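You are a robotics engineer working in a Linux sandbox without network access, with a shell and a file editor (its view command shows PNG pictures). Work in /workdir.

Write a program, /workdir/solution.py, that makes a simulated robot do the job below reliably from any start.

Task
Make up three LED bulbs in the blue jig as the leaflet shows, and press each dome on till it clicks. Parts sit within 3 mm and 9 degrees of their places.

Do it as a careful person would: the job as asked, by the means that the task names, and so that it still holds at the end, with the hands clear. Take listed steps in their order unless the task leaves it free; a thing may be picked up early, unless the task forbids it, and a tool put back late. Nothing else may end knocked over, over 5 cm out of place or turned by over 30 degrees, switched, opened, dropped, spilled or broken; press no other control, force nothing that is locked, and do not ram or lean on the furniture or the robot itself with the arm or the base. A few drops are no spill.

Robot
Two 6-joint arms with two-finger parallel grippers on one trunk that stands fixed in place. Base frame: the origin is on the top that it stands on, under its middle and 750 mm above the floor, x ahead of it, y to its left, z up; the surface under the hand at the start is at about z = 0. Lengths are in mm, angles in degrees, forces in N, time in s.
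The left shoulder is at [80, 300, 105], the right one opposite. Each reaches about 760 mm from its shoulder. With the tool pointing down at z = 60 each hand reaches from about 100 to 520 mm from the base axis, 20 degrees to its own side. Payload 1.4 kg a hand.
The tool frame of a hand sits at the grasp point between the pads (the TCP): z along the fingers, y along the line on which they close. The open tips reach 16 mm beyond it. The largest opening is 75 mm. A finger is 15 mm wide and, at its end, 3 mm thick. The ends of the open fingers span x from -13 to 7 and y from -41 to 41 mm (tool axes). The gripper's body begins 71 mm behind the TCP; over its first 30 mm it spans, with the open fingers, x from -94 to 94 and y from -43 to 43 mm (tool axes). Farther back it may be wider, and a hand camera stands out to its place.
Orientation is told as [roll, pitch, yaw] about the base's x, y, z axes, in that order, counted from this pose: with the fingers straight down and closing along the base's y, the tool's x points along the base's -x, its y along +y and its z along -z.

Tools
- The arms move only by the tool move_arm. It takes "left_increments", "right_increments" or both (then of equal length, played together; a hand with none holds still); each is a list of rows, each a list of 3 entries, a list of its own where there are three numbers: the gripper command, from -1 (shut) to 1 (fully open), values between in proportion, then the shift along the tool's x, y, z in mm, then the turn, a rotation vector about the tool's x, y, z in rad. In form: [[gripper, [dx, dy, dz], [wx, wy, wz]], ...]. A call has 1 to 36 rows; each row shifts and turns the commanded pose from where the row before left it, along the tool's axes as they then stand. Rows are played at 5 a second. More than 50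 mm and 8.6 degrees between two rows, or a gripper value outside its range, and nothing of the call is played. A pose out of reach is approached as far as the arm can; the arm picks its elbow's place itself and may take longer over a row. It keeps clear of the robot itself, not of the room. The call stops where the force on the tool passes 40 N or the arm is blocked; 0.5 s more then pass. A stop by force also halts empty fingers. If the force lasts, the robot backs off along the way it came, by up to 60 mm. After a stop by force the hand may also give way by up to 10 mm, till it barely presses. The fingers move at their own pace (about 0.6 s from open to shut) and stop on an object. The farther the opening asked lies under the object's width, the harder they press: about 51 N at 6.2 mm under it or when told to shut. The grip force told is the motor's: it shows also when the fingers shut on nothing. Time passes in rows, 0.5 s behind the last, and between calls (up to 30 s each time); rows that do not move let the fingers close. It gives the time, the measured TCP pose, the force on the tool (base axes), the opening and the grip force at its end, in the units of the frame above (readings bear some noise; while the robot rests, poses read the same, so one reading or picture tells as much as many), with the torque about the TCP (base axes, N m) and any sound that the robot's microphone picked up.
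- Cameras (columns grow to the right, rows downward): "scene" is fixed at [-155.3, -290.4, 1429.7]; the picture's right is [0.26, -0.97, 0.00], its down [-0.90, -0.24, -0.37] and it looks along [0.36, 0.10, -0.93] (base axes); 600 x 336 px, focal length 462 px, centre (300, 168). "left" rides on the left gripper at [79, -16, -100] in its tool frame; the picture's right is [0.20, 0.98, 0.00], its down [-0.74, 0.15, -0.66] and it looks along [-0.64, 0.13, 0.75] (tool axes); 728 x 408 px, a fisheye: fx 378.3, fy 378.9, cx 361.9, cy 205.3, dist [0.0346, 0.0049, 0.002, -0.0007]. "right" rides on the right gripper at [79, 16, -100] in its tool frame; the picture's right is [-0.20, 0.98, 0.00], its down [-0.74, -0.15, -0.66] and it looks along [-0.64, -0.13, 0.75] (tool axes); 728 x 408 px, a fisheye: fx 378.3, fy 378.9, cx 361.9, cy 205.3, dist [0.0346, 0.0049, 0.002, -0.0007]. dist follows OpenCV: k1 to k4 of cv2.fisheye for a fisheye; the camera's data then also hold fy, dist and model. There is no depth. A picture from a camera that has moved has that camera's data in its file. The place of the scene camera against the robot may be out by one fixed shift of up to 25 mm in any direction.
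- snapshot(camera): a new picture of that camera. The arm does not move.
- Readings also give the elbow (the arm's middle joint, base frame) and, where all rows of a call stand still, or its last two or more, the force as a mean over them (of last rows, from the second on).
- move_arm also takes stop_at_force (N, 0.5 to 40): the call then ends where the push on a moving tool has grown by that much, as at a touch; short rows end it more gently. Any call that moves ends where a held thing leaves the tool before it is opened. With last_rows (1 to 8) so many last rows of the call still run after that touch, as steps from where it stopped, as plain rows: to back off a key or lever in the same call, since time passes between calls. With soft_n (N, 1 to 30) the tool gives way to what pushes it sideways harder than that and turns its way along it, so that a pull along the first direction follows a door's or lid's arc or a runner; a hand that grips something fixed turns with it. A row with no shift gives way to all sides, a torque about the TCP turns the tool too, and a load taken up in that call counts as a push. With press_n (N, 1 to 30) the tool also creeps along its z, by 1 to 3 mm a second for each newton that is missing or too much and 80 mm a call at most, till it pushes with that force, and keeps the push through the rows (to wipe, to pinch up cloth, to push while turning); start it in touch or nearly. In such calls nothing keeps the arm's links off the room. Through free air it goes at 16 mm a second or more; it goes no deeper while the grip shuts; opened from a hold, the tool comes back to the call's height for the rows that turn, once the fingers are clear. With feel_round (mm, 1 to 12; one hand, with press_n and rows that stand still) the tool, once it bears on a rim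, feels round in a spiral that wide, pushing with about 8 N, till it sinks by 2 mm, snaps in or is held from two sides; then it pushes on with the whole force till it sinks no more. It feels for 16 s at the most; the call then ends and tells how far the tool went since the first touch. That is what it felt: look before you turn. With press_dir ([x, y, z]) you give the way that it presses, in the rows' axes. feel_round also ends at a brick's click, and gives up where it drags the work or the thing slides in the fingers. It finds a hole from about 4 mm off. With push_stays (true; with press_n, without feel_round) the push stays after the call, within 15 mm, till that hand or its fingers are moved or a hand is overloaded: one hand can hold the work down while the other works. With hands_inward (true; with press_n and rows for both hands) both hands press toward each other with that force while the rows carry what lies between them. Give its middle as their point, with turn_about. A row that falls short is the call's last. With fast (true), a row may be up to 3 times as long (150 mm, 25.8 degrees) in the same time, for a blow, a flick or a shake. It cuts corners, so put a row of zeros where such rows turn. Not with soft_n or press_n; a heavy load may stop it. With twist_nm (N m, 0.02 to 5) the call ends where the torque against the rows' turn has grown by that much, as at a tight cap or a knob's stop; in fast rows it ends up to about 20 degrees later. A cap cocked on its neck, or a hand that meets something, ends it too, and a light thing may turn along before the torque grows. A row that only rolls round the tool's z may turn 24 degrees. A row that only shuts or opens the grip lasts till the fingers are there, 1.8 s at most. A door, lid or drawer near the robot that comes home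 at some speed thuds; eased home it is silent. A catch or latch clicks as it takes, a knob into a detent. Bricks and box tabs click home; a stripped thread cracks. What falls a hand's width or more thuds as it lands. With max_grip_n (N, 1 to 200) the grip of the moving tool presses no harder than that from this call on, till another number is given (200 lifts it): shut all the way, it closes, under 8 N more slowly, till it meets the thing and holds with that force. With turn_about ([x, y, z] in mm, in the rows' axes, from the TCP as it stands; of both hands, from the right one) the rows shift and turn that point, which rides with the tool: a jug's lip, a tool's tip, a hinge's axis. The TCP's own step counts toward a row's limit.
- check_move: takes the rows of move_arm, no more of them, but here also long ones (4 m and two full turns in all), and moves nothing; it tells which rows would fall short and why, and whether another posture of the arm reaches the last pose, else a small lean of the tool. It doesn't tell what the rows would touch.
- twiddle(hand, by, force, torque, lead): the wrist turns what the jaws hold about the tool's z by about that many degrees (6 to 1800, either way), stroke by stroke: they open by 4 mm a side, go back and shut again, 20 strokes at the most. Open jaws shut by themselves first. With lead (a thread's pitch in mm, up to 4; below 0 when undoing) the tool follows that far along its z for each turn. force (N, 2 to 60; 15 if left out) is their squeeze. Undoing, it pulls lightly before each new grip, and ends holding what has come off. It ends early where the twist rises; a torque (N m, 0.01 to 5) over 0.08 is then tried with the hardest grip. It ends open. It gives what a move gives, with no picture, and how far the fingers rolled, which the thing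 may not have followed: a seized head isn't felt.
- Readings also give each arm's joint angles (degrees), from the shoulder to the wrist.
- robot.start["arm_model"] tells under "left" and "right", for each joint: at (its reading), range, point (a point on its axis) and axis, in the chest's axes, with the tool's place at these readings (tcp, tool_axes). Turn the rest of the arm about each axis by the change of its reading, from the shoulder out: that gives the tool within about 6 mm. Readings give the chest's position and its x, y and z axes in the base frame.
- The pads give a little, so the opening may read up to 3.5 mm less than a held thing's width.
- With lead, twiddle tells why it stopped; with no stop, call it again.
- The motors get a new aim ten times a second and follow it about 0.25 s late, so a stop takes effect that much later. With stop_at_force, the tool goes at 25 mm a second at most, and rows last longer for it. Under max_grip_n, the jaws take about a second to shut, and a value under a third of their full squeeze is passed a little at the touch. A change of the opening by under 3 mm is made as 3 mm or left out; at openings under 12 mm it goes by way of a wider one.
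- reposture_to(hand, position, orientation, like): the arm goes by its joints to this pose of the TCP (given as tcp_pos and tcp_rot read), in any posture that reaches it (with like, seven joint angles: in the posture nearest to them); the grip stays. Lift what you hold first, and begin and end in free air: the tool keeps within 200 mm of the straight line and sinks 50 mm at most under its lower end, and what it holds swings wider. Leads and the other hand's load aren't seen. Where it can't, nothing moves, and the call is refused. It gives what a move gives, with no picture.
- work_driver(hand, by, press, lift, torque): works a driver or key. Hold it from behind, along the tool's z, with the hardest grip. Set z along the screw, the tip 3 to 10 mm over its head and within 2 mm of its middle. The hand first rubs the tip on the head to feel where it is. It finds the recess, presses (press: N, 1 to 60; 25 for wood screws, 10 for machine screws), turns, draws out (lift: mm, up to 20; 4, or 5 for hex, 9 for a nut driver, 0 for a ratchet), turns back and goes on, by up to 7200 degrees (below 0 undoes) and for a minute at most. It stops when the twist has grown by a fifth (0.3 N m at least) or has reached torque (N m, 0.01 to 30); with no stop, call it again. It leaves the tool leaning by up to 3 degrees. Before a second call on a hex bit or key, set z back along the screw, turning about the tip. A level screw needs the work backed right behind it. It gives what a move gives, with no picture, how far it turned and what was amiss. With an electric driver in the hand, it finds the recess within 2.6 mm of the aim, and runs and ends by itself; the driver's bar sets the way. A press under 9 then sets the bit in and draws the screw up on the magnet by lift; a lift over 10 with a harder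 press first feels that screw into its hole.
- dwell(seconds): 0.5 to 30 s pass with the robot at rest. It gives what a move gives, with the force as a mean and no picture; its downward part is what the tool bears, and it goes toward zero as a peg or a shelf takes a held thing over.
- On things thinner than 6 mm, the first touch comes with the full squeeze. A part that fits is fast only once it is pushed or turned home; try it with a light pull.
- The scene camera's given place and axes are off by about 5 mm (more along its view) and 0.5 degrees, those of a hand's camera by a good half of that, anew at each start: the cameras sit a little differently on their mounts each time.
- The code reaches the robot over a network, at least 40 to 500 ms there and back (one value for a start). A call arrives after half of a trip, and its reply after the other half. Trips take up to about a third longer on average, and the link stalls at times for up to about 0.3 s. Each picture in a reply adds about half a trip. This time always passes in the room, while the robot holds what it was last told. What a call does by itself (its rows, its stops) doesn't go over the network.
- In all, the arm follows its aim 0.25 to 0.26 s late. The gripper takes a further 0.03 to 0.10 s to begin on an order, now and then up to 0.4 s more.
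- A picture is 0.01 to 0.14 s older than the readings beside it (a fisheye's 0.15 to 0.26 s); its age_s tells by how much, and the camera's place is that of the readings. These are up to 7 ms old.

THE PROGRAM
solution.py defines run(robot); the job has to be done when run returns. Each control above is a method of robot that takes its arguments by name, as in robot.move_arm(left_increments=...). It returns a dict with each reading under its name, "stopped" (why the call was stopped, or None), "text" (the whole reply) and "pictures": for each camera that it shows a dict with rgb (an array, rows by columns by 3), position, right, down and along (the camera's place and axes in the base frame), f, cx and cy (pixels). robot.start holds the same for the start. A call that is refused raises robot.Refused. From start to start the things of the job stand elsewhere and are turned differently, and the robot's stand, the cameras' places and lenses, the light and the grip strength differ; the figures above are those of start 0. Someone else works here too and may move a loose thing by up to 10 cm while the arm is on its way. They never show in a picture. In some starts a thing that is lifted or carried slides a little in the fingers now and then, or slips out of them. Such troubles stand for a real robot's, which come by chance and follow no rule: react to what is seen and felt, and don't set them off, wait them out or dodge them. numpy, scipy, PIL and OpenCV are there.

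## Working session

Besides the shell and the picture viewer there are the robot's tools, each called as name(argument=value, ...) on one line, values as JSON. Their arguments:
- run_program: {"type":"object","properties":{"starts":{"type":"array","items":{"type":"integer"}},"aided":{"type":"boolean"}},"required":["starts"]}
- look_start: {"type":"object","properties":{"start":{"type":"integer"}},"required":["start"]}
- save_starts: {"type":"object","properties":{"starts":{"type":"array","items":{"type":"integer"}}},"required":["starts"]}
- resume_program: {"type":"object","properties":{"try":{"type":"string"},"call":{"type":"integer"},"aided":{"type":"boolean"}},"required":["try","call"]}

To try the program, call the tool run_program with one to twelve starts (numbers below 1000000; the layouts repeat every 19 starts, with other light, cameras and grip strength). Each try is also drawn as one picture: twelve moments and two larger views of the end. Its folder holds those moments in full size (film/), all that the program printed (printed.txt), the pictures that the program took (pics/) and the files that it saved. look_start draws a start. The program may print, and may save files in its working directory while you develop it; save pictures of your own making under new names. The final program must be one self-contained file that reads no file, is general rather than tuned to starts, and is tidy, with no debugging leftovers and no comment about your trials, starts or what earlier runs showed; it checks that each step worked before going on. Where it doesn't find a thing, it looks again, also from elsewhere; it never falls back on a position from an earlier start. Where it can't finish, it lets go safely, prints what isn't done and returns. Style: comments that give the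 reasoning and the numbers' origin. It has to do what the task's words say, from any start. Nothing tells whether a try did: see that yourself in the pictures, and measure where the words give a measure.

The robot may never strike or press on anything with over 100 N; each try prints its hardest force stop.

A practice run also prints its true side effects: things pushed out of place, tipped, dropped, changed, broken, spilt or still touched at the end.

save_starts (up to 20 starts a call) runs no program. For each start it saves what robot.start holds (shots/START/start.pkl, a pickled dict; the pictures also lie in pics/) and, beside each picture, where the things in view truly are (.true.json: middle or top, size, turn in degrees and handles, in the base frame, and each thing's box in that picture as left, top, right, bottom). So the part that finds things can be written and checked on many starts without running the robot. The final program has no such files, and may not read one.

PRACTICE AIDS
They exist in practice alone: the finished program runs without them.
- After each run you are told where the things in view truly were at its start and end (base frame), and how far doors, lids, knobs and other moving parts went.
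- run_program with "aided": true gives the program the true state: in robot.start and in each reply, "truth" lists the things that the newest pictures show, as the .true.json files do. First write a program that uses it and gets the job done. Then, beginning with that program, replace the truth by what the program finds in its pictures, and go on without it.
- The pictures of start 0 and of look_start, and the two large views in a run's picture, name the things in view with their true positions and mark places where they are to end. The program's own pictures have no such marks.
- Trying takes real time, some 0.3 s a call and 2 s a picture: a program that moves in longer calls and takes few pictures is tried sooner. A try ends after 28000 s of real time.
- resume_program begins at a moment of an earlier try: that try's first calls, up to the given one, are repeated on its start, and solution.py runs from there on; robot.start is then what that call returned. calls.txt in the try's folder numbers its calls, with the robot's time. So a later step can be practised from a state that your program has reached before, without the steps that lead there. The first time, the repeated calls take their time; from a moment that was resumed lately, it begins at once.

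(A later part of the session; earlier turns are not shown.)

```bash
cd /workdir; cat src/g_plan.py src/h_job.py
```

```text
# ------------------------------------------------------------------ planning

def hand_balls(hand, gap):
    """The hand as balls (x, y, z, radius) in tool axes; all but the fingers have some millimetres to spare."""
    balls = []
    for z in (13.5, 9, 4, -2, -8, -15, -22, -30, -42, -52):
        x0, x1, thick = (np.interp(-z, -FINGER[:, 0], FINGER[:, k]) for k in (1, 2, 3))
        for x in np.linspace(x0, x1, 3 if z > 0 else 6):
            balls += [(x, side * (gap / 2 + t), z, 0) for side in (1, -1) for t in (0, thick)]
    balls += [(x, y, -73, 20) for x in np.linspace(-80, 7, 5) for y in (-40, -14, 14, 40)]  # the fingers' carriage
    balls += [(-44, 0, z, 38) for z in (-105, -135, -166)]                                  # the motor
    balls += [(88, 17 * INWARD[hand], -110, 27), (55, 10 * INWARD[hand], -135, 18), (20, 0, -150, 18)]  # the camera on its stalk
    return np.array(balls, float)


def link_balls(arm, q):
    """The links from the elbow to the wrist as balls in the room."""
    _, elbow, fore, wrist = apply(arm.calibration.foot, links(arm.hand, q + arm.calibration.values[:6])[1])
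    return np.c_[np.r_[np.linspace(elbow, fore, 6), [(fore + wrist) / 2, wrist]], np.full(8, 46.0)]


def placed(T, balls):
    return np.c_[apply(T, balls[:, :3]), balls[:, 3]]


def rod_distance(points, a, b):
    t = np.clip((points - a) @ (b - a) / np.dot(b - a, b - a), 0, 1)
    return np.linalg.norm(points - a - t[..., None] * (b - a), axis=-1)


class Room:
    """What one arm has to keep clear of. `shunned` are tool poses at which something went wrong before."""

    def __init__(self, bench, things, arm, other_q, surcharge=0.0, shunned=()):
        self.bench, self.things, self.arm, self.surcharge, self.shunned = bench, things, arm, surcharge, shunned
        other = arm.partner
        self.other = np.r_[link_balls(other, other_q), placed(other.calibration.tool(other_q), hand_balls(other.hand, FULL_GAP)[-26:])]
        self.other_tcp = other.calibration.tool(other_q)[:3, 3]

    def gaps(self, balls, things):
        """For each set of balls, the least gap to these things."""
        points, least = balls[..., :3], np.full(balls.shape[:-1], 50.0)
        for thing in things:
            near = np.sum((points - thing.middle) ** 2, -1) < 110 ** 2
            least[near] = np.minimum(least[near], thing.distance(points[near]) - balls[near][:, 3])
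        return least.min(-1)

    def clearance(self, path, gap, load=None, met=()):
        """For joint angles along a path: the gap to the ground and the things `met` on purpose, and the gap to all else."""
        arm, own = self.arm, hand_balls(self.arm.hand, gap)
        if load is not None:
            own = np.r_[own, np.c_[load, np.zeros(len(load))]]
        balls = np.array([np.r_[placed(arm.calibration.tool(q), own), link_balls(arm, q)] for q in path])
        points, radii = balls[..., :3], balls[..., 3]
        close = np.minimum((self.bench.distance(points) - radii).min(-1), self.gaps(balls, met))
        rest = np.minimum(self.bench.bounds(points), np.linalg.norm(points[..., :2], axis=-1) - 60)  # the trunk's mast
        for hand in HANDS:
            rest = np.minimum(rest, rod_distance(points, arm_base(hand) * [1, 1, 0], arm_base(hand)) - 70)
        rest = np.minimum(rest, np.linalg.norm(points - self.other_tcp, axis=-1) - 50) - radii
        coarse = balls[:, ::-1][:, :len(own) + 8 - 200]
        for k, q in enumerate(path):  # the hand against its own upper arm
            shoulder, elbow = links(arm.hand, q)[1][:2]
            rest[k, :-8] = np.minimum(rest[k, :-8], rod_distance(points[k, :-8], shoulder, elbow) - 48 - radii[k, :-8])
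        to_other = np.linalg.norm(coarse[..., None, :3] - self.other[:, :3], axis=-1) - coarse[..., 3:] - self.other[:, 3]
        rest = np.minimum(rest.min(-1), to_other.min((1, 2)) - 10)
        return close, np.minimum(rest, self.gaps(balls, [thing for thing in self.things if thing not in met]))

    def route(self, goal, gap, load=None, cruise=0.0):
        """Stations for a swing to these joint angles, raised at the shoulder to pass over things and above the height `cruise`."""
        start, best = self.arm.q, (-np.inf, None)
        tips = np.r_[hand_balls(self.arm.hand, gap)[:12, :3], np.zeros((0, 3)) if load is None else load]
        ends = [self.arm.calibration.tool(q)[:3, 3] for q in (start, goal)]
        at_ends = np.minimum(*self.clearance([start, goal], gap, load))
        for up, down in sorted(product((0, 6, 13, 22, 34), repeat=2), key=sum):
            stations = [start, raised(start, up), raised(goal, down), goal]
            path = np.vstack([np.linspace(a, b, int(abs(b - a).max() / 2.5) + 2)[1:] for a, b in zip(stations, stations[1:])])
            if min(map(joint_room, path)) < min(0.5, joint_room(start)):
                continue
            # The arm cuts corners and trails, so the margin grows with the distance from either end.
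            tools = np.array([self.arm.calibration.tool(q) for q in path])
            away = np.linalg.norm(tools[:, None, :3, 3] - ends, axis=-1)
            slack = np.min(np.minimum(*self.clearance(path, gap, load)) - np.minimum((at_ends - 2 + 0.3 * away).min(1), 22))
            lowest_point = (tools[:, 2, :3] @ tips.T).min(1) + tools[:, 2, 3]
            slack = min(slack, max(np.min(lowest_point - np.minimum(0.7 * away.min(1), cruise)) / 5, -5))
            if slack > best[0]:
                best = (slack, stations[1:])
            if slack >= 0:
                break
        return best[1] if best[0] > -10 else None


def raised(q, degrees):
    return q - [0, degrees, 0, 0, 0, 0]


class Grip:
    """How a kind of part is held and put in."""

    def __init__(self, heights, force, seat, entry):
        self.heights, self.force = heights, force  # mm up its axis: the usual place, then one for a part that has fallen over
        self.seat = seat    # mm of its origin above the holder's when it is home
        self.entry = entry  # mm above that at which it first can touch


GRIPS = {HOUSING: Grip((56.0, 11.0), 35.0, 8.0, 18.0),  # by the short cylinder under its rim, or by its cap
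         DRIVER: Grip((18.0, 22.0), 20.0, 48.0, 26.0),  # by its post, above the small components
         PLATE: Grip((9.3, 1.0), 25.0, 61.0, 14.3),     # by its boss, the tips just off the LEDs, or by its rim
         DOME: Grip((16.0, 18.2), 40.0, 68.0, 6.0)}     # by its equator, firmly enough to be pressed home in this hold
BACK_OFF = 42.0  # mm from the grasp at which the open tips are clear of any part
HEADINGS = range(0, 360, 15)


class Grasp:
    """A way to hold a part: `height` mm up its axis, the fingers leaning against that axis by `lean`."""

    def __init__(self, shape, height, lean):
        self.shape, self.height, self.lean = shape, height, lean
        radii = np.arange(0, shape.radius + 1, 0.2)
        near = np.stack(np.broadcast_arrays(radii[:, None], 0.0, height + np.array([-1.0, 0.0, 5.0])), -1)
        self.width = 2 * radii[(shape.distance(near) < 0.2).any(1)].max()
        self.opening = min(self.width + 18, FULL_GAP)

    def tool(self, T, heading):
        """The tool's pose on a part at T."""
        return T @ tool_pose(self.height * EZ, heading, self.lean) @ pose(p=-PINCH)


def backed_off(T, by=BACK_OFF):
    """The tool drawn back between its own axis and the vertical."""
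    return shifted(T, by * unit(EZ - T[:3, 2]))


def strain(q):
    """A cost for working at these joint angles, infinite near a joint's stop or with the elbow nearly straight."""
    if joint_room(q) < 3 or q[2] < 32:
        return np.inf
    return max(0, 15 - joint_room(q)) * 0.5 + max(0, 60 - q[2]) * 0.2 + abs(q[5]) * 0.03 + abs(q[4] - 90) * 0.05


def visit_cost(room, grasp, T, lift, met):
    """Cost of coming to a grasp at T and leaving it, one way with the part lifted by `lift`; infinite if it would touch."""
    if T[2, 2] > -0.45 or abs(T[2, 1]) > 0.45:
        return np.inf
    path = []
    for way in (T, backed_off(T), shifted(T, lift * EZ), backed_off(T, BACK_OFF / 2)):
        path.append(room.arm.calibration.joints(way))
        if strain(path[-1]) == np.inf:
            return np.inf
    close, rest = room.clearance(path, grasp.opening, met=met)
    if min(close[[0, 1, 3]]) < 0.8 or rest.min() < 3:
        return np.inf
    failures = sum(distance < 25 and degrees < 20 for distance, degrees in (apart(T, other) for other in room.shunned))
    return max(map(strain, path)) + max(0, 16 - rest.min()) + max(0, 2 - close[0]) + 8 * failures


class Goal:
    """Where a part is to go: its pose, about whose z it may be turned unless `keyed`, and what it meets there."""

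    def __init__(self, T, lift=15.0, met=(), keyed=False, tilts=(0,), cost=0.0):
        self.T, self.lift, self.met, self.keyed, self.tilts, self.cost = T, lift, list(met), keyed, tilts, cost

    def poses(self, shape):
        """Each allowed pose as (heading of the tool on the part, the part's pose)."""
        for heading, tilt in product(HEADINGS, self.tilts):
            R = turn(level(heading + 90), tilt)
            yield heading, self.T @ pose(R, lowest(shape, R) * EZ - shape.height / 2 * R[:, 2] * [1, 1, 0])


class Transfer:
    """One arm takes a part with a grasp at the tool pose `take`, and sets it down with the tool at `put`."""

    def __init__(self, cost, arm, part, grasp, take, put, goal):
        self.cost, self.arm, self.part, self.grasp, self.take, self.put, self.goal = cost, arm, part, grasp, take, put, goal
        self.part_at = put @ inverse(take) @ part.T


def best_transfer(rooms, part, goals):
    """The cheapest way to bring a part to one of these goals in one grasp, or None."""
    fallen, best = part.tilt > 50, None
    # At a lean of 10 to 15 degrees the fingertips are right under the wrist, so a push does not make them skid.
    # Beyond 30 the seat is also out of the camera's sight.
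    leans = range(-130, 140, 10) if fallen else range(-10, 40, 10) if goals[0].met else range(-40, 70, 10)
    leans = sorted(leans, key=lambda lean: abs(lean - 16))
    # Headings count from the way the part leans, unless its pins set them.
    frame = part.T if part.tilt < 5 or goals[0].keyed else part.T @ pose(turn(EZ, bearing(part.T[2, :3])))
    touched = [part] + [thing for thing in rooms[0].things if thing.distance(apply(part.T, part.shape.skin)).min() < 2.5]
    for height, lean, room in product(GRIPS[part.shape].heights[:1 + fallen], leans, rooms):
        cost = (0.0 if fallen else 0.15 * abs(lean - 16)) + room.surcharge
        if best and cost > best.cost:
            continue
        grasp = Grasp(part.shape, height, lean)
        takes = {h: visit_cost(room, grasp, grasp.tool(frame, h), 15.0, touched) for h in HEADINGS}
        for goal in goals:
            if cost + goal.cost + min(takes.values()) >= (best.cost if best else np.inf):
                continue
            for heading, T in goal.poses(part.shape):
                h = min((heading, (heading + 180) % 360) if goal.keyed else HEADINGS, key=takes.get)
                total = cost + goal.cost + takes[h] + 0.1 * angle(T[:3, 2], EZ) * (T[2, 2] > 0.5)
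                if total < (best.cost if best else np.inf):
                    total += visit_cost(room, grasp, grasp.tool(T, heading), goal.lift, goal.met + [Thing(part.shape, T), part])
                    if total < (best.cost if best else np.inf):
                        best = Transfer(total, room.arm, part, grasp, grasp.tool(frame, h), grasp.tool(T, heading), goal)
    return best


# ------------------------------------------------------------------- the job

# First looks, as (x, y inward from the arm's own base, z, heading inward, lean): between them they cover the bench
# from both sides, turn every joint for the calibration, and stay well above the tallest part (78 mm).
SURVEY = [(330, 0, 150, 0, 8), (210, -10, 140, -5, 0), (240, 0, 140, 80, 0), (330, 50, 130, 60, 12), (240, 110, 140, -75, 0),
          (190, 170, 140, 30, 3), (250, 260, 150, 50, 7), (340, 230, 160, 20, 15), (370, 190, 135, -40, 14),
          (300, 150, 125, 10, 25), (370, 40, 150, -65, 12)]
SURVEY_RIGHT_END = [(350, -180, 150, -20, 10), (230, -220, 140, -50, 3), (240, -130, 140, 60, 0)]  # on the left is a wall


class Scene:
    """What stands where, and how the arms get about and look at it."""

    def __init__(self, robot):
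        self.arms = [Arm(robot, hand) for hand in HANDS]
        self.arms[0].partner, self.arms[1].partner = self.arms[::-1]
        self.loose, self.bulbs = [], [[], [], []]
        self.views = []  # the pictures taken since anything last moved
        self.shunned = []
        self.grain = self.bench = None

    def things(self, but=None):
        return [thing for thing in self.bench.fixtures + self.loose + sum(self.bulbs, []) if thing is not but]

    def missing(self, shape):
        return len(self.bulbs) - sum(thing.shape is shape for thing in self.things())

    # ---- moving about

    def parked(self, arm):
        return arm.calibration.joints(tool_pose([260, -310 * INWARD[arm.hand], 200], 0, 18))

    def at_rest(self, arm):
        return abs(arm.q - self.parked(arm)).max() < 3

    def rooms(self, but=None):
        """Each arm's room while the other is parked; changing arms costs a little."""
        return [Room(self.bench, self.things(but), arm, self.parked(arm.partner), 2.0 * self.at_rest(arm), self.shunned) for arm in self.arms]

    def park(self, arm):
        if not self.at_rest(arm):
            self.swing(arm, self.parked(arm))

    def swing(self, arm, q):
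        load = None if arm.held is None else apply(arm.held.T, arm.held.shape.skin)
        # Any loose part may have been moved, so the way leads above the tallest of them wherever it stood.
        cruise = BOARD_TOP + 10 + max([part.shape.height for part in self.loose], default=0)
        stations = Room(self.bench, self.things(), arm, arm.partner.q).route(q, arm.gap, load, cruise)
        if stations is None:
            raise Mishap("no free way")
        arm.swing(stations)

    def travel(self, arm, T):
        self.park(arm.partner)
        q = arm.calibration.joints(T)
        if joint_room(q) < 0:
            raise Mishap("out of reach")
        self.swing(arm, q)

    # ---- looking

    def look(self, arm):
        self.views = self.views[-99:] + [arm.look(self.grain)]
        return self.views[-1]

    def watch(self, point, distance=100.0, earlier=()):
        """A picture of a point that lies `distance` beyond the fingers, from another side than the earlier views. None if out of sight."""
        sights = [unit(view.eye - point) for view in earlier if np.linalg.norm(view.eye - point) < distance + 160]
        choices = []
        for room, heading, lean, back in product(self.rooms(), range(0, 360, 30), (0, 15, 30, 45), (0, 40, 100)):
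            T = tool_pose(point, heading, lean) @ pose(p=[10, 0, -distance - back])
            q, sight = room.arm.calibration.joints(T), unit(apply(T, room.arm.calibration.mount[:3, 3]) - point)
            if T[2, 3] > 105 and strain(q) < np.inf:
                sameness = sum(max(0, 50 - angle(sight, other)) for other in sights)
                choices.append((strain(q) + 2 * room.surcharge + 0.1 * abs(lean - 20) + 0.1 * back + 0.4 * sameness, room, q, T))
        for _, room, q, T in sorted(choices, key=lambda choice: choice[0]):
            if np.min(room.clearance([q], room.arm.gap)) > 15:
                self.travel(room.arm, T)
                return self.look(room.arm)
        return None

    def survey(self):
        """Calibrates the arms and finds the jig and the parts."""
        for higher in (0, 15, 30):
            for arm in self.arms[::-1]:
                s = INWARD[arm.hand]
                for x, y, z, heading, lean in SURVEY_RIGHT_END * (s > 0) + SURVEY:
                    arm.swing([arm.calibration.joints(tool_pose([x, s * (y - 300), z + higher], s * heading, lean + higher / 3))])
                    self.look(arm)
                arm.swing([self.parked(arm)])
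            good = calibrate(self.views, [arm.calibration for arm in self.arms])
            note("calibrated", good, *[arm.calibration.values for arm in self.arms])
            self.bench = find_bench(self.views)
            if self.bench:
                break
        else:
            raise Mishap("the jig was not found")
        self.grain = merged_grain(self.views)
        for fallen, shape in product((False, True), PARTS):
            if self.missing(shape):
                self.loose += search(shape, self.views, self.bench, self.bench.places(), self.things(), fallen)[:self.missing(shape)]
        note("found", [(part.shape.name[:2], part.middle.round().tolist(), round(part.tilt), round(part.sure, 2)) for part in self.loose])

    def confirm(self, part):
        """Looks at a part from two more sides and measures it anew; tells whether it is really there."""
        views = []
        for _ in range(2):
            views += filter(None, [self.watch(part.middle, earlier=views)])
        sure, seen = settle(Thing(part.shape, part.T), views, self.bench, self.things(part))
        note("confirm", part.shape.name, sure, seen.middle, seen.tilt)
        if sure > BORNE_OUT:
            part.T, part.views = seen.T, part.views + views
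        return sure > BORNE_OUT

    def seek(self, shape, near):
        """Finds one missing part, looking first round the place `near` and then all over the bench; tells whether it did."""
        places = self.bench.places()
        tour = apply(self.bench.T, grid(np.arange(-140, 200, 110), np.arange(-495, 500, 110)))
        tour = sorted(tour, key=lambda spot: np.linalg.norm(spot - near))
        for spot in [near] + [near + 75 * level(a) for a in range(0, 360, 90)] + tour:
            spot = spot * [1, 1, 0] + (BOARD_TOP + 10) * EZ
            if self.bench.bounds(spot) < 0 or not self.watch(spot, 150.0, self.views[-2:]):
                continue
            around = places[np.linalg.norm(places - spot, axis=1) < 130]
            found = [part for fallen in (False, True) for part in search(shape, self.views, self.bench, around, self.things(), fallen)]
            note("seek", shape.name, spot, [(part.middle.round().tolist(), round(part.tilt), round(part.sure, 2)) for part in found])
            for part in sorted(found, key=lambda part: -part.sure)[:3]:
                self.loose.append(part)
                if self.confirm(part):
                    return True
                self.loose.remove(part)
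        return False

    def find_pins(self, housing):
        """Turns the housing's frame so that its x runs through the pins."""
        for looks_left in range(5, -1, -1):
            degrees, lead = pin_bearing(housing, housing.views, self.things(housing))
            note("pins", wrap(bearing(housing.T[:3, 0]) + degrees, 180), lead)
            if lead > 0.2 or not looks_left:  # wrong directions lead by 0.1 at most
                break
            housing.views = housing.views + list(filter(None, [self.watch(housing.at(8), earlier=housing.views)]))
        housing.T = housing.T @ pose(turn(EZ, degrees))
```

```bash
cd /workdir; cat src/i_work.py; cat dev/build.sh dev/hooks.py dev/show.py
```

```text
ARRIVAL = 15.0  # mm above the first possible touch at which a part arrives
HOVER = 5.0     # and at which it is lined up: the shoulder may slip by 3.5 mm
BLOCKED = 3.8   # mm by which the tool falls short when something is in the way; friction alone makes up to 3
HOME = 2.8      # mm within which a part counts as down on its seat
ORIGIN = np.zeros(3)
# Where to aim after a part has met a rim, ahead and sideways in mm. The narrowest fit has 0.5 mm of play, and the
# pictures are least sure of what lies ahead.
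PECKS = [(0, 0), (0, 0), (0.8, 0), (-0.8, 0), (0, 0.8), (0, -0.8), (1.6, 0), (-1.6, 0), (1, 1), (-1, -1), (1, -1), (-1, 1), (2.5, 0), (-2.5, 0)]


class Carry:
    """One arm carries out one transfer."""

    def __init__(self, scene, plan):
        self.scene, self.plan, self.arm, self.shape = scene, plan, plan.arm, plan.part.shape
        self.grip = GRIPS[self.shape]

    def part(self):
        """The held part as it stands in the room."""
        return Thing(self.shape, self.arm.tool @ self.arm.held.T)

    def tool_for(self, T):
        return T @ inverse(self.arm.held.T)

    def holding(self):
        return self.arm.held is not None and abs(self.arm.gap - self.plan.grasp.width + 1) < 4

    def take(self):
        scene, arm, part = self.scene, self.arm, self.plan.part
        hold = inverse(self.plan.take) @ part.T
        scene.travel(arm, backed_off(self.plan.take))
        arm.grip(self.plan.grasp.opening)
        view, seen = scene.look(arm), Thing(self.shape, part.T)
        fit(seen, [view], [2, 2, 0.5, 1, 1, 1], scene.things(part))
        sure = belief(seen, [view], scene.things(part))
        note("take", self.shape.name, arm.hand, self.plan.grasp.lean, part.middle, part.tilt, nudge_from(part.T, seen.T), sure)
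        if sure < 0.45:
            if not scene.confirm(part):
                scene.loose.remove(part)
                scene.views = scene.views[-3:]
                scene.last_seen = part.middle
            raise Mishap("the %s is not where it was" % self.shape.name)
        T = seen.T @ inverse(hold)
        arm.poise(T, PINCH, apply(backed_off(T, 16), PINCH))
        arm.inch(PINCH, apply(T, PINCH), (1.0, 1.2), tries=6)
        note("at", nudge_from(T, arm.tool))
        if np.linalg.norm(apply(arm.tool, PINCH) - apply(T, PINCH)) > 4.5:
            raise Mishap("the fingers met something")
        arm.grip(0, self.grip.force)
        note("gap", arm.gap, self.plan.grasp.width, nudge_from(T, arm.tool), arm.reply[arm.hand + "_finger_force"])
        scene.loose.remove(part)
        scene.views = []
        # The fingers push the part to the middle between them.
        T = inverse(arm.tool) @ seen.T
        arm.held = Thing(self.shape, shifted(T, -apply(T, self.plan.grasp.height * EZ)[1] * EY))
        if not self.holding():
            raise Mishap("the fingers missed the %s" % self.shape.name)
        arm.go(shifted(arm.tool, 18 * EZ), pace=6)

    def study(self, others=()):
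        """Takes a picture and measures how the part sits in the fingers."""
        view = self.arm.look(self.scene.grain)
        if not self.holding():
            raise Mishap("the %s slipped out" % self.shape.name)
        part, before = self.part(), self.arm.held.T
        fit(part, [view], [1.5, 0.5, 1.5, 0.3, 0.3 if self.shape is DOME else 2, 0.3], others, axes=self.arm.tool[:3, :3])
        self.arm.held.T = inverse(self.arm.tool) @ part.T
        note("held", nudge_from(before, self.arm.held.T), belief(part, [view], others))
        return view

    def lower(self, seat, start):
        """Lowers the part from `start` mm above its seat till it rests on something; returns how far above the seat that is."""
        for height in np.linspace(start, -4, int(start / 4) + 3)[1:]:
            short = self.arm.push(self.arm.held.at(0), seat + height * EZ)
            note("  push", height, short)
            if short[2] > BLOCKED:
                break
        return height + short[2]

    def let_go(self):
        arm, part = self.arm, self.part()
        arm.grip(self.plan.grasp.opening)
        arm.held = None
        arm.go(backed_off(arm.tool, 18), pace=5)
        arm.go(backed_off(arm.tool, BACK_OFF - 18))
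        return part

    def set_down(self, T):
        """Puts the part down on the bench at T and finds where it has come to rest."""
        scene, arm = self.scene, self.arm
        scene.travel(arm, self.tool_for(shifted(T, ARRIVAL * EZ)))
        self.study()
        arm.poise(self.tool_for(T), arm.held.at(0), T[:3, 3] + 8 * EZ)
        arm.inch(arm.held.at(0), T[:3, 3], (2.0, 1.2), tries=3)
        part = self.let_go()
        scene.last_seen = part.middle
        view = scene.look(arm)
        around = scene.bench.places()
        around = around[np.linalg.norm(around[:, :2] - part.middle[:2], axis=1) < 45]
        for part in search(self.shape, [view], scene.bench, around, scene.things(), fallen=part.tilt > 60)[:1]:
            scene.loose.append(part)
            if not scene.confirm(part):
                scene.loose.remove(part)

    def line_up(self, home, nest, aside):
        """Brings the part just above its seat, measuring both in the same picture; returns the seat's pose."""
        arm, entry = self.arm, self.grip.entry
        for k in range(4):
            view = self.study([nest])
            before = nest.T
            fit(nest, [view], [1, 1, 0, 0, 0, 0], [self.part()], reaches=(4, 3, 2, 1.5))
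            home = pose(home[:3, :3], [*nest.T[:2, 3], home[2, 3]])
            foot, mouth = arm.held.at(0), home[:3, 3] + entry * EZ + aside
            # With the wrist still, the part tilts by 0.2 degrees for each mm that it sinks; it is to be upright well inside.
            upright = self.tool_for(shifted(home, 0.3 * entry * EZ))
            askew = apart(arm.tool_at(arm.with_wrist(arm.aim, foot, apply(upright, foot))), upright)[1]
            off = self.part().at(0) - mouth
            note("  nest", nudge_from(before, nest.T)[:2], np.array(support(nest, [view], [self.part()])), "off", off, askew)
            if askew > 1.8:
                arm.poise(upright, foot, mouth + (HOVER + 3) * EZ)
            command = arm.command
            arm.inch(foot, mouth, (0.3 + 0.1 * k, 2.2), hover=HOVER)
            if askew <= 1.8 and k > 0 and np.linalg.norm(self.part().at(0) - mouth - off) < 1.2:
                break
        return home

    def find_slots(self, home, height):
        """Twists a housing that stands on its pins to and fro till they drop into the holder's slots; returns the pose that fits."""
        arm = self.arm
        for degrees in [*range(6, 31, 6), *range(18, -31, -6)]:
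            twisted = home @ pose(turn(EZ, degrees))
            arm.glide(arm.joints(self.tool_for(shifted(twisted, (height - 4.5) * EZ))), touching=True)
            note("  twist", degrees, self.part().at(0) - home[:3, 3])
            if self.part().at(0)[2] < home[2, 3] + height - 2.5:
                return twisted
        raise Mishap("the housing's pins did not find the slots")

    def press_home(self):
        """Presses the dome ever harder till it clicks; a push fit takes up to about 25 N."""
        arm = self.arm
        for _ in range(3):
            start = arm.tool
            for force in range(5, 36, 3):
                # Gear play lets the reading sink by up to 12 mm; more means that the dome slides through the fingers.
                if arm.clicked or start[2, 3] - arm.tool[2, 3] > 14:
                    break
                arm.press(force, arm.held.at(0))
                note("  press", force, nudge_from(start, arm.tool), arm.clicked)
            arm.press(0, arm.held.at(0))
            if arm.clicked:
                return True
            # Let go, it settles square on its seat.
            arm.grip(FULL_GAP)
            arm.inch(PINCH, apply(start, PINCH), (1.0, 1.5))
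            arm.grip(0, self.grip.force)
        return False

    def insert(self, holder, bulb):
        scene, arm, home, entry = self.scene, self.arm, self.plan.part_at, self.grip.entry
        nest = Thing(*((HOUSING, bulb[0].T) if bulb else (HOLDER, holder.T)))
        scene.travel(arm, self.tool_for(shifted(home, (entry + ARRIVAL) * EZ)))
        ahead = level(bearing(-arm.tool[:3, 0]))
        arm.clicked = False
        for x, y in PECKS:
            aside = x * ahead + y * np.cross(EZ, ahead)
            home = self.line_up(home, nest, aside)
            height = self.lower(home[:3, 3] + aside, entry)
            if self.shape is HOUSING and 7 < height < 14:  # the pins rest on the holder 11 mm above home
                home = self.find_slots(home, height)
                height = self.lower(home[:3, 3], height - 4)
            note("peck", x, y, height)
            if height < HOME:
                break
            arm.glide(arm.with_wrist(arm.aim, arm.held.at(0), home[:3, 3] + (entry + HOVER) * EZ + aside), pace=4)
        else:
            raise Mishap("the %s did not go in" % self.shape.name)
        if self.shape is DOME:
            note("clicked", self.press_home())
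        self.let_go()
        view, part = scene.look(arm), Thing(self.shape, home)
        fit(part, [view], [1, 1, 1, 2, 2, 0], [holder] + bulb)
        note("seated", self.shape.name, nudge_from(home, part.T), belief(part, [view], [holder] + bulb))
        bulb.append(part if self.shape is HOUSING else Thing(self.shape, home))


class Job:
    def __init__(self, robot):
        self.scene, self.carry = Scene(robot), None

    def seats(self, shape):
        """A goal for each holder that is ready for this kind of part. The holders' slots run along the jig."""
        scene, grip, goals = self.scene, GRIPS[shape], []
        for holder, bulb in zip(scene.bench.holders, scene.bulbs):
            if len(bulb) == PARTS.index(shape):
                T = pose(scene.bench.T[:3, :3] @ turn(EZ, 90), holder.at(grip.seat))
                goals.append(Goal(T, grip.entry + ARRIVAL, [holder] + bulb, keyed=shape is HOUSING))
        return goals

    def free_spots(self, part):
        """Poses on the bare board with room for the hand, nearest the jig first."""
        bench = self.scene.bench
        spots = apply(bench.T, grid(np.arange(-75, 170, 40), np.arange(-400, 401, 50), BOARD_TOP))
        room = np.min([thing.distance(spots + 8 * EZ) for thing in self.scene.things(part)], 0)
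        spots = spots[(room > 50) & (bench.distance(spots + 60 * EZ) > 45) & (np.linalg.norm(spots - part.middle, axis=1) > 50 * (part.tilt < 6))]
        return [pose(p=spot) for spot in sorted(spots, key=lambda spot: np.linalg.norm(spot - bench.T[:3, 3]))]

    def detour(self, part, seats):
        """A transfer to a place on the board from which the part can go on: upright if that is possible, else lying."""
        shape, rooms, spots = part.shape, self.scene.rooms(), self.free_spots(part)
        tilts = (0,) if shape is HOUSING or part.tilt < 50 else (0, 20, -20, 40, -40)  # from there a flat part drops upright
        upright = []
        for T in spots:
            onward = best_transfer(self.scene.rooms(part), Thing(shape, T), [Goal(goal.T, goal.lift, goal.met) for goal in seats])
            if onward:
                upright.append(Goal(T, tilts=tilts, cost=onward.cost))
            if len(upright) == 12:
                break
        plan = best_transfer(rooms, part, upright) if upright else None
        lying = [Goal(T, tilts=(FALLEN[shape], -FALLEN[shape]), cost=0.01 * np.linalg.norm(T[:3, 3] - upright[0].T[:3, 3]))
                 for T in spots if upright and part.tilt > 50]
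        while lying and not plan:
            plan = best_transfer(rooms, part, lying)
            if not plan:
                break
            lying.remove(plan.goal)
            if not best_transfer(self.scene.rooms(part), Thing(shape, plan.part_at), upright):
                plan = None
        return plan

    def next_transfer(self, shape):
        scene, seats = self.scene, self.seats(shape)
        # Far parts go first: only one arm reaches them, and they should get the holder on that side.
        parts = sorted((part for part in scene.loose if part.shape is shape), key=lambda part: -abs(part.middle[1]))
        for part in parts:
            if part.tilt < 6:
                if shape is HOUSING:
                    scene.find_pins(part)
                plan = best_transfer(scene.rooms(), part, seats)
                if plan:
                    return plan
        for part in parts:
            plan = self.detour(part, seats)
            if plan:
                return plan
        for part in parts:
            if not scene.confirm(part):
                scene.loose.remove(part)
        raise Mishap("no way to take a %s" % shape.name)

    def advance(self, shape):
        """Brings one part of this kind a step nearer to its seat."""
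        scene = self.scene
        for lost in PARTS[PARTS.index(shape):]:
            if scene.missing(lost) and not scene.seek(lost, scene.last_seen):
                note("not found", lost.name)
        plan = self.next_transfer(shape)
        note("PLAN", shape.name, plan.arm.hand, plan.cost, "lean", plan.grasp.lean, "h", plan.grasp.height, plan.part.middle, plan.part.tilt, "->", plan.part_at[:3, 3], angle(plan.part_at[:3, 2], EZ))
        self.carry = Carry(scene, plan)
        self.carry.take()
        if plan.goal.met:
            holder = plan.goal.met[0]
            self.carry.insert(holder, scene.bulbs[scene.bench.holders.index(holder)])
        else:
            self.carry.set_down(plan.part_at)
        self.carry = None
        checkpoint(self)

    def recover(self):
        """After a mishap: puts back what is still held, and leaves the hand empty and clear."""
        carry, self.carry = self.carry, None
        if carry is None:
            return
        arm = carry.arm
        self.scene.shunned += [carry.plan.take, carry.plan.put]
        if carry.holding():
            arm.go(shifted(arm.tool, 25 * EZ), pace=5)
            carry.set_down(carry.plan.part.T)
        elif arm.held is not None:
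            self.scene.last_seen = carry.part().middle
            carry.let_go()
        else:
            arm.go(backed_off(arm.tool, 30), pace=6)

    def work(self):
        if self.scene.bench is None:
            self.scene.survey()
            self.scene.last_seen = self.scene.bench.T[:3, 3]
            checkpoint(self)
        for shape in PARTS:
            for _ in range(12):
                if not self.seats(shape):
                    break
                try:
                    self.recover()
                    self.advance(shape)
                except Mishap as mishap:
                    print("Trying again:", mishap)
        for arm in self.scene.arms:
            self.scene.park(arm)


def run(robot):
    Job(robot).work()
#!/bin/bash
# build.sh: final file; build.sh dev: with hooks; build.sh RUN CALL: with hooks, resuming at a checkpoint
cd /workdir
if [ -z "$1" ]; then cat src/*.py | grep -v '^ *\(note\|checkpoint\)(' > solution.py
else cat src/*.py dev/hooks.py > solution.py
  if [ -n "$2" ]; then echo "RESUME=('$1',$2)" >> solution.py; fi
  if [ -n "$3" ]; then cat $3 >> solution.py; fi
fi
python3 -c "import ast;ast.parse(open('/workdir/solution.py').read())"; wc -l solution.py


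# ---- development hooks
import pickle,os,time,traceback
np.set_printoptions(precision=2,suppress=True,linewidth=200)
VIEWS=[];LOG=[];CALLS=[0];OUT=open('log.txt','w');TRUTH=[None];JOB=[None];RESUME=None
def note(*a): print('[%d v%d]'%(CALLS[0],len(VIEWS)-1),*[round(float(x),2) if isinstance(x,(float,np.floating)) else x for x in a],file=OUT,flush=True)
_print=print
def print(*a,**k):
    _print(*a,**k)
    if 'file' not in k: note('PRINT',*a)
_look=Arm.look
def _l(self,*a,**k):
    v=_look(self,*a,**k);v.index=len(VIEWS);v.marks=[];v.truth=TRUTH[0];v.call=CALLS[0];VIEWS.append(v)
    for o in VIEWS[:-40]: o._steepness=o._edge_map=None
    return v
Arm.look=_l
_fit=fit
def fit(thing,views,*a,**k):
    _fit(thing,views,*a,**k)
    if len(views)==1 and hasattr(views[0],'marks'): views[0].marks.append((thing.shape.name,thing.T.copy()))
class Counted:
    def __init__(s,r):
        s._r=r;s.start=r.start;s.Refused=r.Refused
        if len(r.start.get('pictures',{}))<3: s.start=dict(r.start,pictures=pickle.load(open('/workdir/shots/0/start.pkl','rb'))['pictures'])
    def __getattr__(s,n):
        f=getattr(s._r,n)
        def g(**k):
            CALLS[0]+=1;r=f(**k);s.last=r;TRUTH[0]=r.get('truth')
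            for key in r:
                if not key.startswith(('left_','right_','chest')) and 'joints allow' not in key and key not in('taken','time','stopped','text','pictures','truth'): note('KEY',key,r[key])
            if r.get('stopped'): note('STOPPED',r['stopped'])
            return r
        return g
def vdict(v): return dict(rgb=cv2.imencode('.png',v.rgb)[1],hand=v.hand,q=v.q,gap=v.gap,nudge=v.nudge,T=v.T,focal=v.focal,centre=v.centre,dist=v.dist,marks=v.marks,truth=v.truth,call=v.call)
STATES={}
def dump():
    pickle.dump(dict(views=[vdict(v) for v in VIEWS],cal={v.hand:(v.calibration.values,v.calibration.given_mount) for v in VIEWS},states=STATES,log=LOG),open('views.pkl','wb'))
SHAPES={s.name:s for s in (*PARTS,HOLDER,CUP,PEDESTAL)}
def checkpoint(job):
    sc=job.scene
    th=lambda t:None if t is None else dict(t.__dict__,shape=t.shape.name,views=[v.index for v in t.views])
    if 'grain' not in STATES: STATES['grain']=(sc.grain.detail,sc.grain.weight,sc.grain.corner)
    STATES[CALLS[0]]=pickle.dumps(dict(n=len(VIEWS),holders=[th(t) for t in sc.bench.holders],loose=[th(t) for t in sc.loose],bulbs=[[th(t) for t in b] for b in sc.bulbs],views=[v.index for v in sc.views],
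        rest={k:v for k,v in sc.__dict__.items() if k not in('arms','loose','bulbs','views','grain','bench')},
        arms=[dict({k:v for k,v in a.__dict__.items() if k not in('robot','partner','calibration','held','reply')},held=th(a.held)) for a in sc.arms]))
    note('CHECKPOINT',CALLS[0],'cpu %.0f'%time.process_time())
def load_state(job,run,call):
    D=pickle.load(open('/workdir/runs/%s/views.pkl'%run,'rb'));S=pickle.loads(D['states'][call]);sc=job.scene;cal={}
    for a in sc.arms:
        v,a.calibration.given_mount=D['cal'][a.hand];a.calibration.set(v);cal[a.hand]=a.calibration
    for i,d in enumerate(D['views'][:S['n']]):
        v=View(dict(rgb=cv2.imdecode(d['rgb'],1),f=d['focal'][0],fy=d['focal'][1],cx=d['centre'][0],cy=d['centre'][1],dist=d['dist']),cal[d['hand']],d['q'],d['gap']);v.nudge=d['nudge'];v.place();v.index=i;v.marks=d['marks'];v.truth=d['truth'];v.call=d['call'];VIEWS.append(v)
    def th(d):
        if d is None: return None
        t=Thing(SHAPES[d['shape']],d['T']);t.__dict__.update({k:v for k,v in d.items() if k!='shape'});t.views=[VIEWS[i] for i in t.views];return t
    CALLS[0]=call;sc.grain=Grain(*D['states']['grain']);sc.bench=Bench([th(t) for t in S['holders']]);sc.loose=[th(t) for t in S['loose']];sc.bulbs=[[th(t) for t in b] for b in S['bulbs']]
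    sc.views=[VIEWS[i] for i in S['views']];sc.__dict__.update(S['rest'])
    for a,d in zip(sc.arms,S['arms']): d['held']=th(d['held']);a.__dict__.update(d)
def rd(a): r=a.reply;return np.array(r[a.hand+'_contact_force'])
def run(robot):
    job=Job(Counted(robot))
    if RESUME: load_state(job,*RESUME)
    try: job.work()
    except Exception:
        note('CRASH',traceback.format_exc());raise
    finally: dump()
"""show.py run i j k ... : views with the fitted things drawn (c = crop round the last fit)"""
exec(open('/workdir/dev/lib.py').read())
SH={s.name:s for s in (*PARTS,HOLDER,CUP,PEDESTAL)}
run=sorted(glob.glob('/workdir/runs/%s*'%sys.argv[1]))[-1].split('/')[-1];V,cal,D=views_of(run);ims=[];crop='c' in sys.argv;raw='r' in sys.argv
for i in [int(a) for a in sys.argv[2:] if a.lstrip('-').isdigit()]:
    v=V[i];M=D['views'][i].get('marks',[]);last={n:Thing(SH[n],T) for n,T in M}
    marks=[] if raw else [(Trace(t,v,[o for o in last.values() if o is not t]).uv,c) for t,c in zip(last.values(),[(255,0,0),(0,0,255),(0,200,0),(255,0,255)]*9)]
    if crop and last:
        t=list(last.values())[0];ims.append(zoom(v,v.project(t.middle),1.7*max(np.hypot(t.shape.radius,t.shape.height/2),28)*378/np.linalg.norm(t.middle-v.eye),330,marks,i))
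    else: ims.append(zoom(v,size=500,marks=marks,label=i))
tile(ims,3 if crop else 2)
```

```bash
cd /workdir; awk -F'[][ ]' '$2>=358 && $2<=435' runs/025_start0/log.txt | cut -c1-200
```

```text
[358 v64] gap 8.8 9.6 [-1.39  0.33 -2.21 -0.23  0.88  0.57] 35.4
[361 v65] held [ 0.03  0.1   0.58  0.18 -2.98 -0.09] 0.84
[361 v65]   nest [-0.06  0.17] [0.69] off [-1.11  1.12 17.12] 1.49
[361 v65]     inch [-0.01  1.74 -0.28] [ 0.1  13.71  1.07] [ 0.15  1.01 -0.69] [ 0.15  0.2  -0.45]
[362 v65]     inch [-0.03 -0.2  -0.01] [0.24 1.56 0.05] [ 0.09  0.74 -0.69] [ 0.15  0.27 -0.45]
[363 v66] held [-0.43  0.09  0.38  0.12 -1.21 -0.06] 0.82
[363 v66]   nest [ 0.03 -0.03] [0.74] off [-0.01 -0.71  2.98] 0.55
[363 v66]     inch [-0.04 -0.37  0.16] [0.31 2.91 0.62] [ 0.09  0.74 -0.69] [ 0.15  0.27 -0.45]
[364 v66]     inch [-0.04 -0.35  0.21] [0.31 2.74 0.81] [ 0.05 -0.98  0.55] [ 0.15  0.27 -0.45]
[365 v66]     inch [-0.04 -0.33  0.21] [0.31 2.62 0.81] [ 0.03 -1.32  0.79] [ 0.15  0.27 -0.45]
[366 v66]     inch [-0.04 -0.09 -0.  ] [0.31 0.71 0.02] [ 0.03 -1.52  1.  ] [ 0.15  0.27 -0.45]
[367 v67] held [-0.17  0.05  0.16  0.08 -0.41 -0.04] 0.81
[367 v67]   nest [0.02 0.08] [0.72] off [-0.18 -0.36  3.6 ] 0.52
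[367 v67]     inch [-0.03 -0.22  0.06] [0.27 1.76 0.25] [ 0.03 -1.52  1.  ] [ 0.15  0.27 -0.45]
[368 v67]   push 22.25 [-1.44  2.52 -4.97]
[369 v67]   push 18.5 [-1.86  3.38 -4.65]
[370 v67]   push 14.75 [-1.75  3.25 -2.93]
[371 v67]   push 11.0 [-1.95  3.14 -0.17]
[372 v67]   push 7.25 [-1.8   2.91  3.58]
[373 v67]   push 3.5 [-1.83  2.57  7.29]
[373 v67] peck 0 0 10.79
[375 v68] held [ 0.33 -0.1  -0.34  0.01  0.56 -0.01] 0.82
[375 v68]   nest [ 0.13 -0.46] [0.68] off [-2.2   3.46 -5.74] 0.74
[375 v68]     inch [-0.03 -0.64 -1.02] [0.27 5.   4.15] [-0.12 -1.29  0.13] [ 0.15  0.12 -0.45]
[376 v68]     inch [-0.    0.72  0.2 ] [0.02 5.67 0.78] [-0.22 -0.72 -0.19] [ 0.15  0.08 -0.3 ]
[377 v68]     inch [ 0.    0.28 -0.45] [0.01 2.2  1.77] [-0.1   1.1  -0.08] [ 0.15  0.08 -0.45]
[378 v68]     inch [0.   0.28 0.04] [0.01 2.25 0.15] [-0.09  0.67 -0.6 ] [ 0.15  0.08 -0.45]
[379 v68]     inch [0.01 0.09 0.17] [0.11 0.72 0.66] [-0.06  0.76 -0.17] [ 0.15  0.08 -0.45]
[380 v68]     inch [ 0.01 -0.08 -0.3 ] [0.06 0.65 1.2 ] [-0.13  0.25  0.13] [ 0.15  0.08 -0.45]
[381 v68]     inch [ 0.01 -0.04 -0.05] [0.06 0.32 0.18] [ 0.01  0.25 -0.62] [ 0.15  0.08 -0.45]
[382 v69] held [ 0.11  0.02  0.    0.09  0.56 -0.04] 0.82
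[382 v69]   nest [0.04 0.02] [0.68] off [0.1  0.24 6.61] 1.06
[382 v69]     inch [ 0.04  0.21 -0.02] [0.32 1.7  0.07] [ 0.01  0.25 -0.62] [ 0.15  0.08 -0.45]
[383 v69]   push 22.25 [ 0.59 -1.74  6.41]
[383 v69] peck 0 0 28.66
[385 v70] held [ 0.03 -0.01 -0.21  0.01 -0.37 -0.01] 0.82
[385 v70]   nest [-0.06  0.09] [0.72] off [ 0.03 -0.24  4.72] 0.78
[385 v70]     inch [-0.   -0.08  0.07] [0.01 0.67 0.27] [ 0.07 -0.78 -0.47] [ 0.15  0.08 -0.45]
[386 v71] held [ 0.07 -0.03 -0.1  -0.    0.07  0.  ] 0.81
[386 v71]   nest [ 0.05 -0.04] [0.72] off [-0.07 -0.18  4.78] 0.82
[386 v71]     inch [-0.01 -0.06  0.04] [0.06 0.45 0.16] [ 0.07 -0.78 -0.47] [ 0.15  0.08 -0.45]
[387 v71]   push 22.25 [ 0.05 -0.25  4.81]
[387 v71] peck 0.8 0 27.06
[389 v72] held [-0.46  0.06  0.47  0.06 -0.94 -0.03] 0.81
[389 v72]   nest [-0.08  0.02] [0.74] off [ 1.73 -1.81  3.12] 0.79
[389 v72]     inch [ 0.08 -0.68  0.61] [0.66 5.4  2.42] [-0.05 -0.76 -0.46] [ 0.15  0.08 -0.45]
[390 v72]     inch [ 0.05  0.22 -0.4 ] [0.44 1.73 1.59] [ 0.33 -0.47  0.15] [ 0.15  0.08 -0.6 ]
[391 v72]     inch [-0.13  0.18 -0.32] [1.04 1.43 1.25] [ 0.22 -0.23 -0.9 ] [ 0.15  0.08 -0.6 ]
[392 v72]     inch [-0.11  0.18  0.03] [0.93 1.45 0.12] [-0.37 -0.15 -0.87] [ 0.15  0.08 -0.6 ]
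[393 v72]     inch [0.   0.1  0.22] [0.03 0.76 0.85] [-0.36 -0.16 -0.25] [ 0.15  0.08 -0.6 ]
[394 v72]     inch [ 0.02 -0.01 -0.31] [0.18 0.1  1.22] [-0.16 -0.01 -0.07] [ 0.15  0.08 -0.6 ]
[395 v72]     inch [ 0.02 -0.05  0.  ] [0.18 0.37 0.02] [-0.18 -0.09 -0.47] [ 0.15  0.08 -0.6 ]
[396 v73] held [-0.12  0.02  0.06  0.01 -0.45 -0.  ] 0.81
[396 v73]   nest [0.12 0.06] [0.7] off [-0.51 -0.08  4.91] 1.23
[396 v73]     inch [-0.05  0.01 -0.03] [0.39 0.11 0.13] [-0.18 -0.09 -0.47] [ 0.15  0.08 -0.6 ]
[397 v73]   push 22.25 [ 0.22 -1.04  3.68]
[398 v73]   push 18.5 [ 0.88 -2.11  4.96]
[398 v73] peck -0.8 0 23.46
[400 v74] held [ 0.38  0.01 -0.07  0.06  1.54 -0.03] 0.82
[400 v74]   nest [-0.06 -0.13] [0.71] off [-0.51 -2.08  5.66] 0.4
[400 v74]     inch [-0.17 -0.2   0.39] [1.38 1.58 1.55] [-0.23 -0.68 -0.33] [ 0.15  0.08 -0.6 ]
[401 v74]     inch [-0.06 -0.23 -0.32] [0.46 1.84 1.28] [-0.28 -0.29  0.02] [ 0.15  0.08 -0.6 ]
[402 v74]     inch [ 0.05 -0.29  0.57] [0.43 2.27 2.24] [-0.2  -0.07 -0.13] [ 0.15  0.08 -0.6 ]
[403 v74]     inch [ 0.05 -0.17  0.17] [0.45 1.36 0.68] [ 0.03 -0.81  0.65] [ 0.15  0.08 -0.6 ]
[404 v74]     inch [ 0.04 -0.23 -0.72] [0.31 1.77 2.9 ] [ 0.24 -0.33 -0.12] [ 0.15  0.08 -0.75]
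[405 v74]     inch [-0.   -0.2  -0.09] [0.   1.61 0.37] [ 0.24 -0.13 -0.58] [ 0.15  0.08 -0.75]
[406 v74]     inch [ 0.01 -0.2   0.06] [0.07 1.59 0.24] [ 0.17 -0.07 -0.52] [ 0.15  0.08 -0.75]
[407 v75] held [-0.26 -0.02 -0.04  0.03 -1.23 -0.02] 0.81
[407 v75]   nest [0.11 0.05] [0.69] off [ 0.27 -0.4   4.1 ] 1.29
[407 v75]     inch [ 0.01 -0.21  0.13] [0.11 1.63 0.51] [ 0.17 -0.07 -0.52] [ 0.15  0.08 -0.75]
[408 v75]     inch [ 0.02 -0.38  0.14] [0.13 3.05 0.55] [ 0.1  -0.12  0.16] [ 0.15  0.08 -0.75]
[409 v75]     inch [ 0.04 -0.16 -0.07] [0.32 1.23 0.28] [-0.03 -0.65  0.13] [ 0.15  0.08 -0.75]
[410 v75]   push 22.25 [-0.05 -0.84  2.5 ]
[411 v75]   push 18.5 [-0.04 -0.83  3.01]
[412 v75]   push 14.75 [-0.02 -0.96  3.93]
[412 v75] peck 0 0.8 18.68
[414 v76] held [ 0.06  0.01 -0.01  0.    0.23 -0.  ] 0.81
[414 v76]   nest [-0.12  0.02] [0.66] off [ 1.32 -0.31  4.16] 1.36
[414 v76]     inch [ 0.13 -0.28  0.24] [1.06 2.25 0.96] [-0.06 -0.87 -0.01] [ 0.15 -0.02 -0.75]
[415 v76]     inch [ 0.1   0.26 -0.02] [0.82 2.06 0.09] [ 0.31 -0.6   0.42] [ 0.15 -0.02 -0.75]
[416 v76]     inch [-0.09  0.26 -0.09] [0.71 2.04 0.35] [ 0.23 -0.22 -0.  ] [ 0.15 -0.02 -0.75]
[417 v76]     inch [-0.05  0.22  0.03] [0.4  1.73 0.13] [-0.2  -0.15 -0.49] [ 0.15 -0.02 -0.75]
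[418 v76]     inch [-0.03  0.17  0.1 ] [0.29 1.35 0.41] [-0.25 -0.12 -0.17] [ 0.15 -0.02 -0.75]
[419 v76]     inch [-0.04  0.14  0.14] [0.35 1.14 0.54] [-0.14 -0.04  0.54] [ 0.15 -0.02 -0.75]
[420 v76]     inch [-0.04  0.14  0.07] [0.32 1.12 0.26] [-0.25 -0.04  0.61] [ 0.15 -0.02 -0.75]
[422 v77] held [ 0.36 -0.08 -0.19 -0.02  1.18  0.01] 0.84
[422 v77]   nest [0.08 0.06] [0.73] off [-0.55  0.23  5.82] 0.57
[422 v77]     inch [-0.03  0.18 -0.1 ] [0.25 1.4  0.4 ] [-0.26 -0.07  0.31] [ 0.15 -0.02 -0.75]
[423 v77]   push 22.25 [0.26 0.44 3.8 ]
[424 v77]   push 18.5 [ 0.99 -0.66  3.84]
[424 v77] peck 0 -0.8 22.34
[426 v78] held [-0.07  0.02 -0.07  0.01 -0.44 -0.  ] 0.82
[426 v78]   nest [ 0.01 -0.1 ] [0.71] off [-0.25 -0.69  4.28] 0.81
[426 v78]     inch [-0.06 -0.18  0.13] [0.48 1.44 0.5 ] [-0.08 -0.77 -0.05] [ 0.15 -0.07 -0.75]
[427 v78]     inch [-0.05 -0.14  0.1 ] [0.38 1.11 0.38] [-0.25 -0.42  0.68] [ 0.15 -0.07 -0.75]
[428 v78]     inch [-0.05 -0.17 -0.11] [0.39 1.34 0.42] [-0.3  -0.15  0.49] [ 0.15 -0.07 -0.75]
[429 v78]     inch [ 0.   -0.19 -0.05] [0.04 1.5  0.22] [-0.3  -0.06 -0.27] [ 0.15 -0.07 -0.75]
[430 v79] held [ 0.05  0.01  0.09  0.04  0.39 -0.02] 0.84
[430 v79]   nest [-0.1  -0.01] [0.74] off [-0.13  0.07  5.19] 0.56
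[430 v79]     inch [ 0.    0.04 -0.02] [0.02 0.28 0.06] [-0.3  -0.06 -0.27] [ 0.15 -0.07 -0.75]
[431 v79]   push 22.25 [ 0.56 -0.7   7.35]
[431 v79] peck 1.6 0 29.6
[433 v80] held [ 0.04 -0.02 -0.03  0.03  0.14 -0.01] 0.82
[433 v80]   nest [0.01 0.03] [0.74] off [ 2.8  -3.31  4.22] 0.54
[433 v80]     inch [ 0.1  -0.88  1.06] [0.84 6.98 4.21] [-0.22 -0.95 -0.17] [ 0.15 -0.07 -0.75]
[434 v80]     inch [0.06 0.05 0.37] [0.47 0.44 1.45] [ 0.32 -0.89  0.83] [ 0.15 -0.07 -0.75]
[435 v80]     inch [-0.11  0.14 -0.25] [0.94 1.13 1.  ] [ 0.21 -0.35  0.58] [ 0.15 -0.07 -0.75]
```

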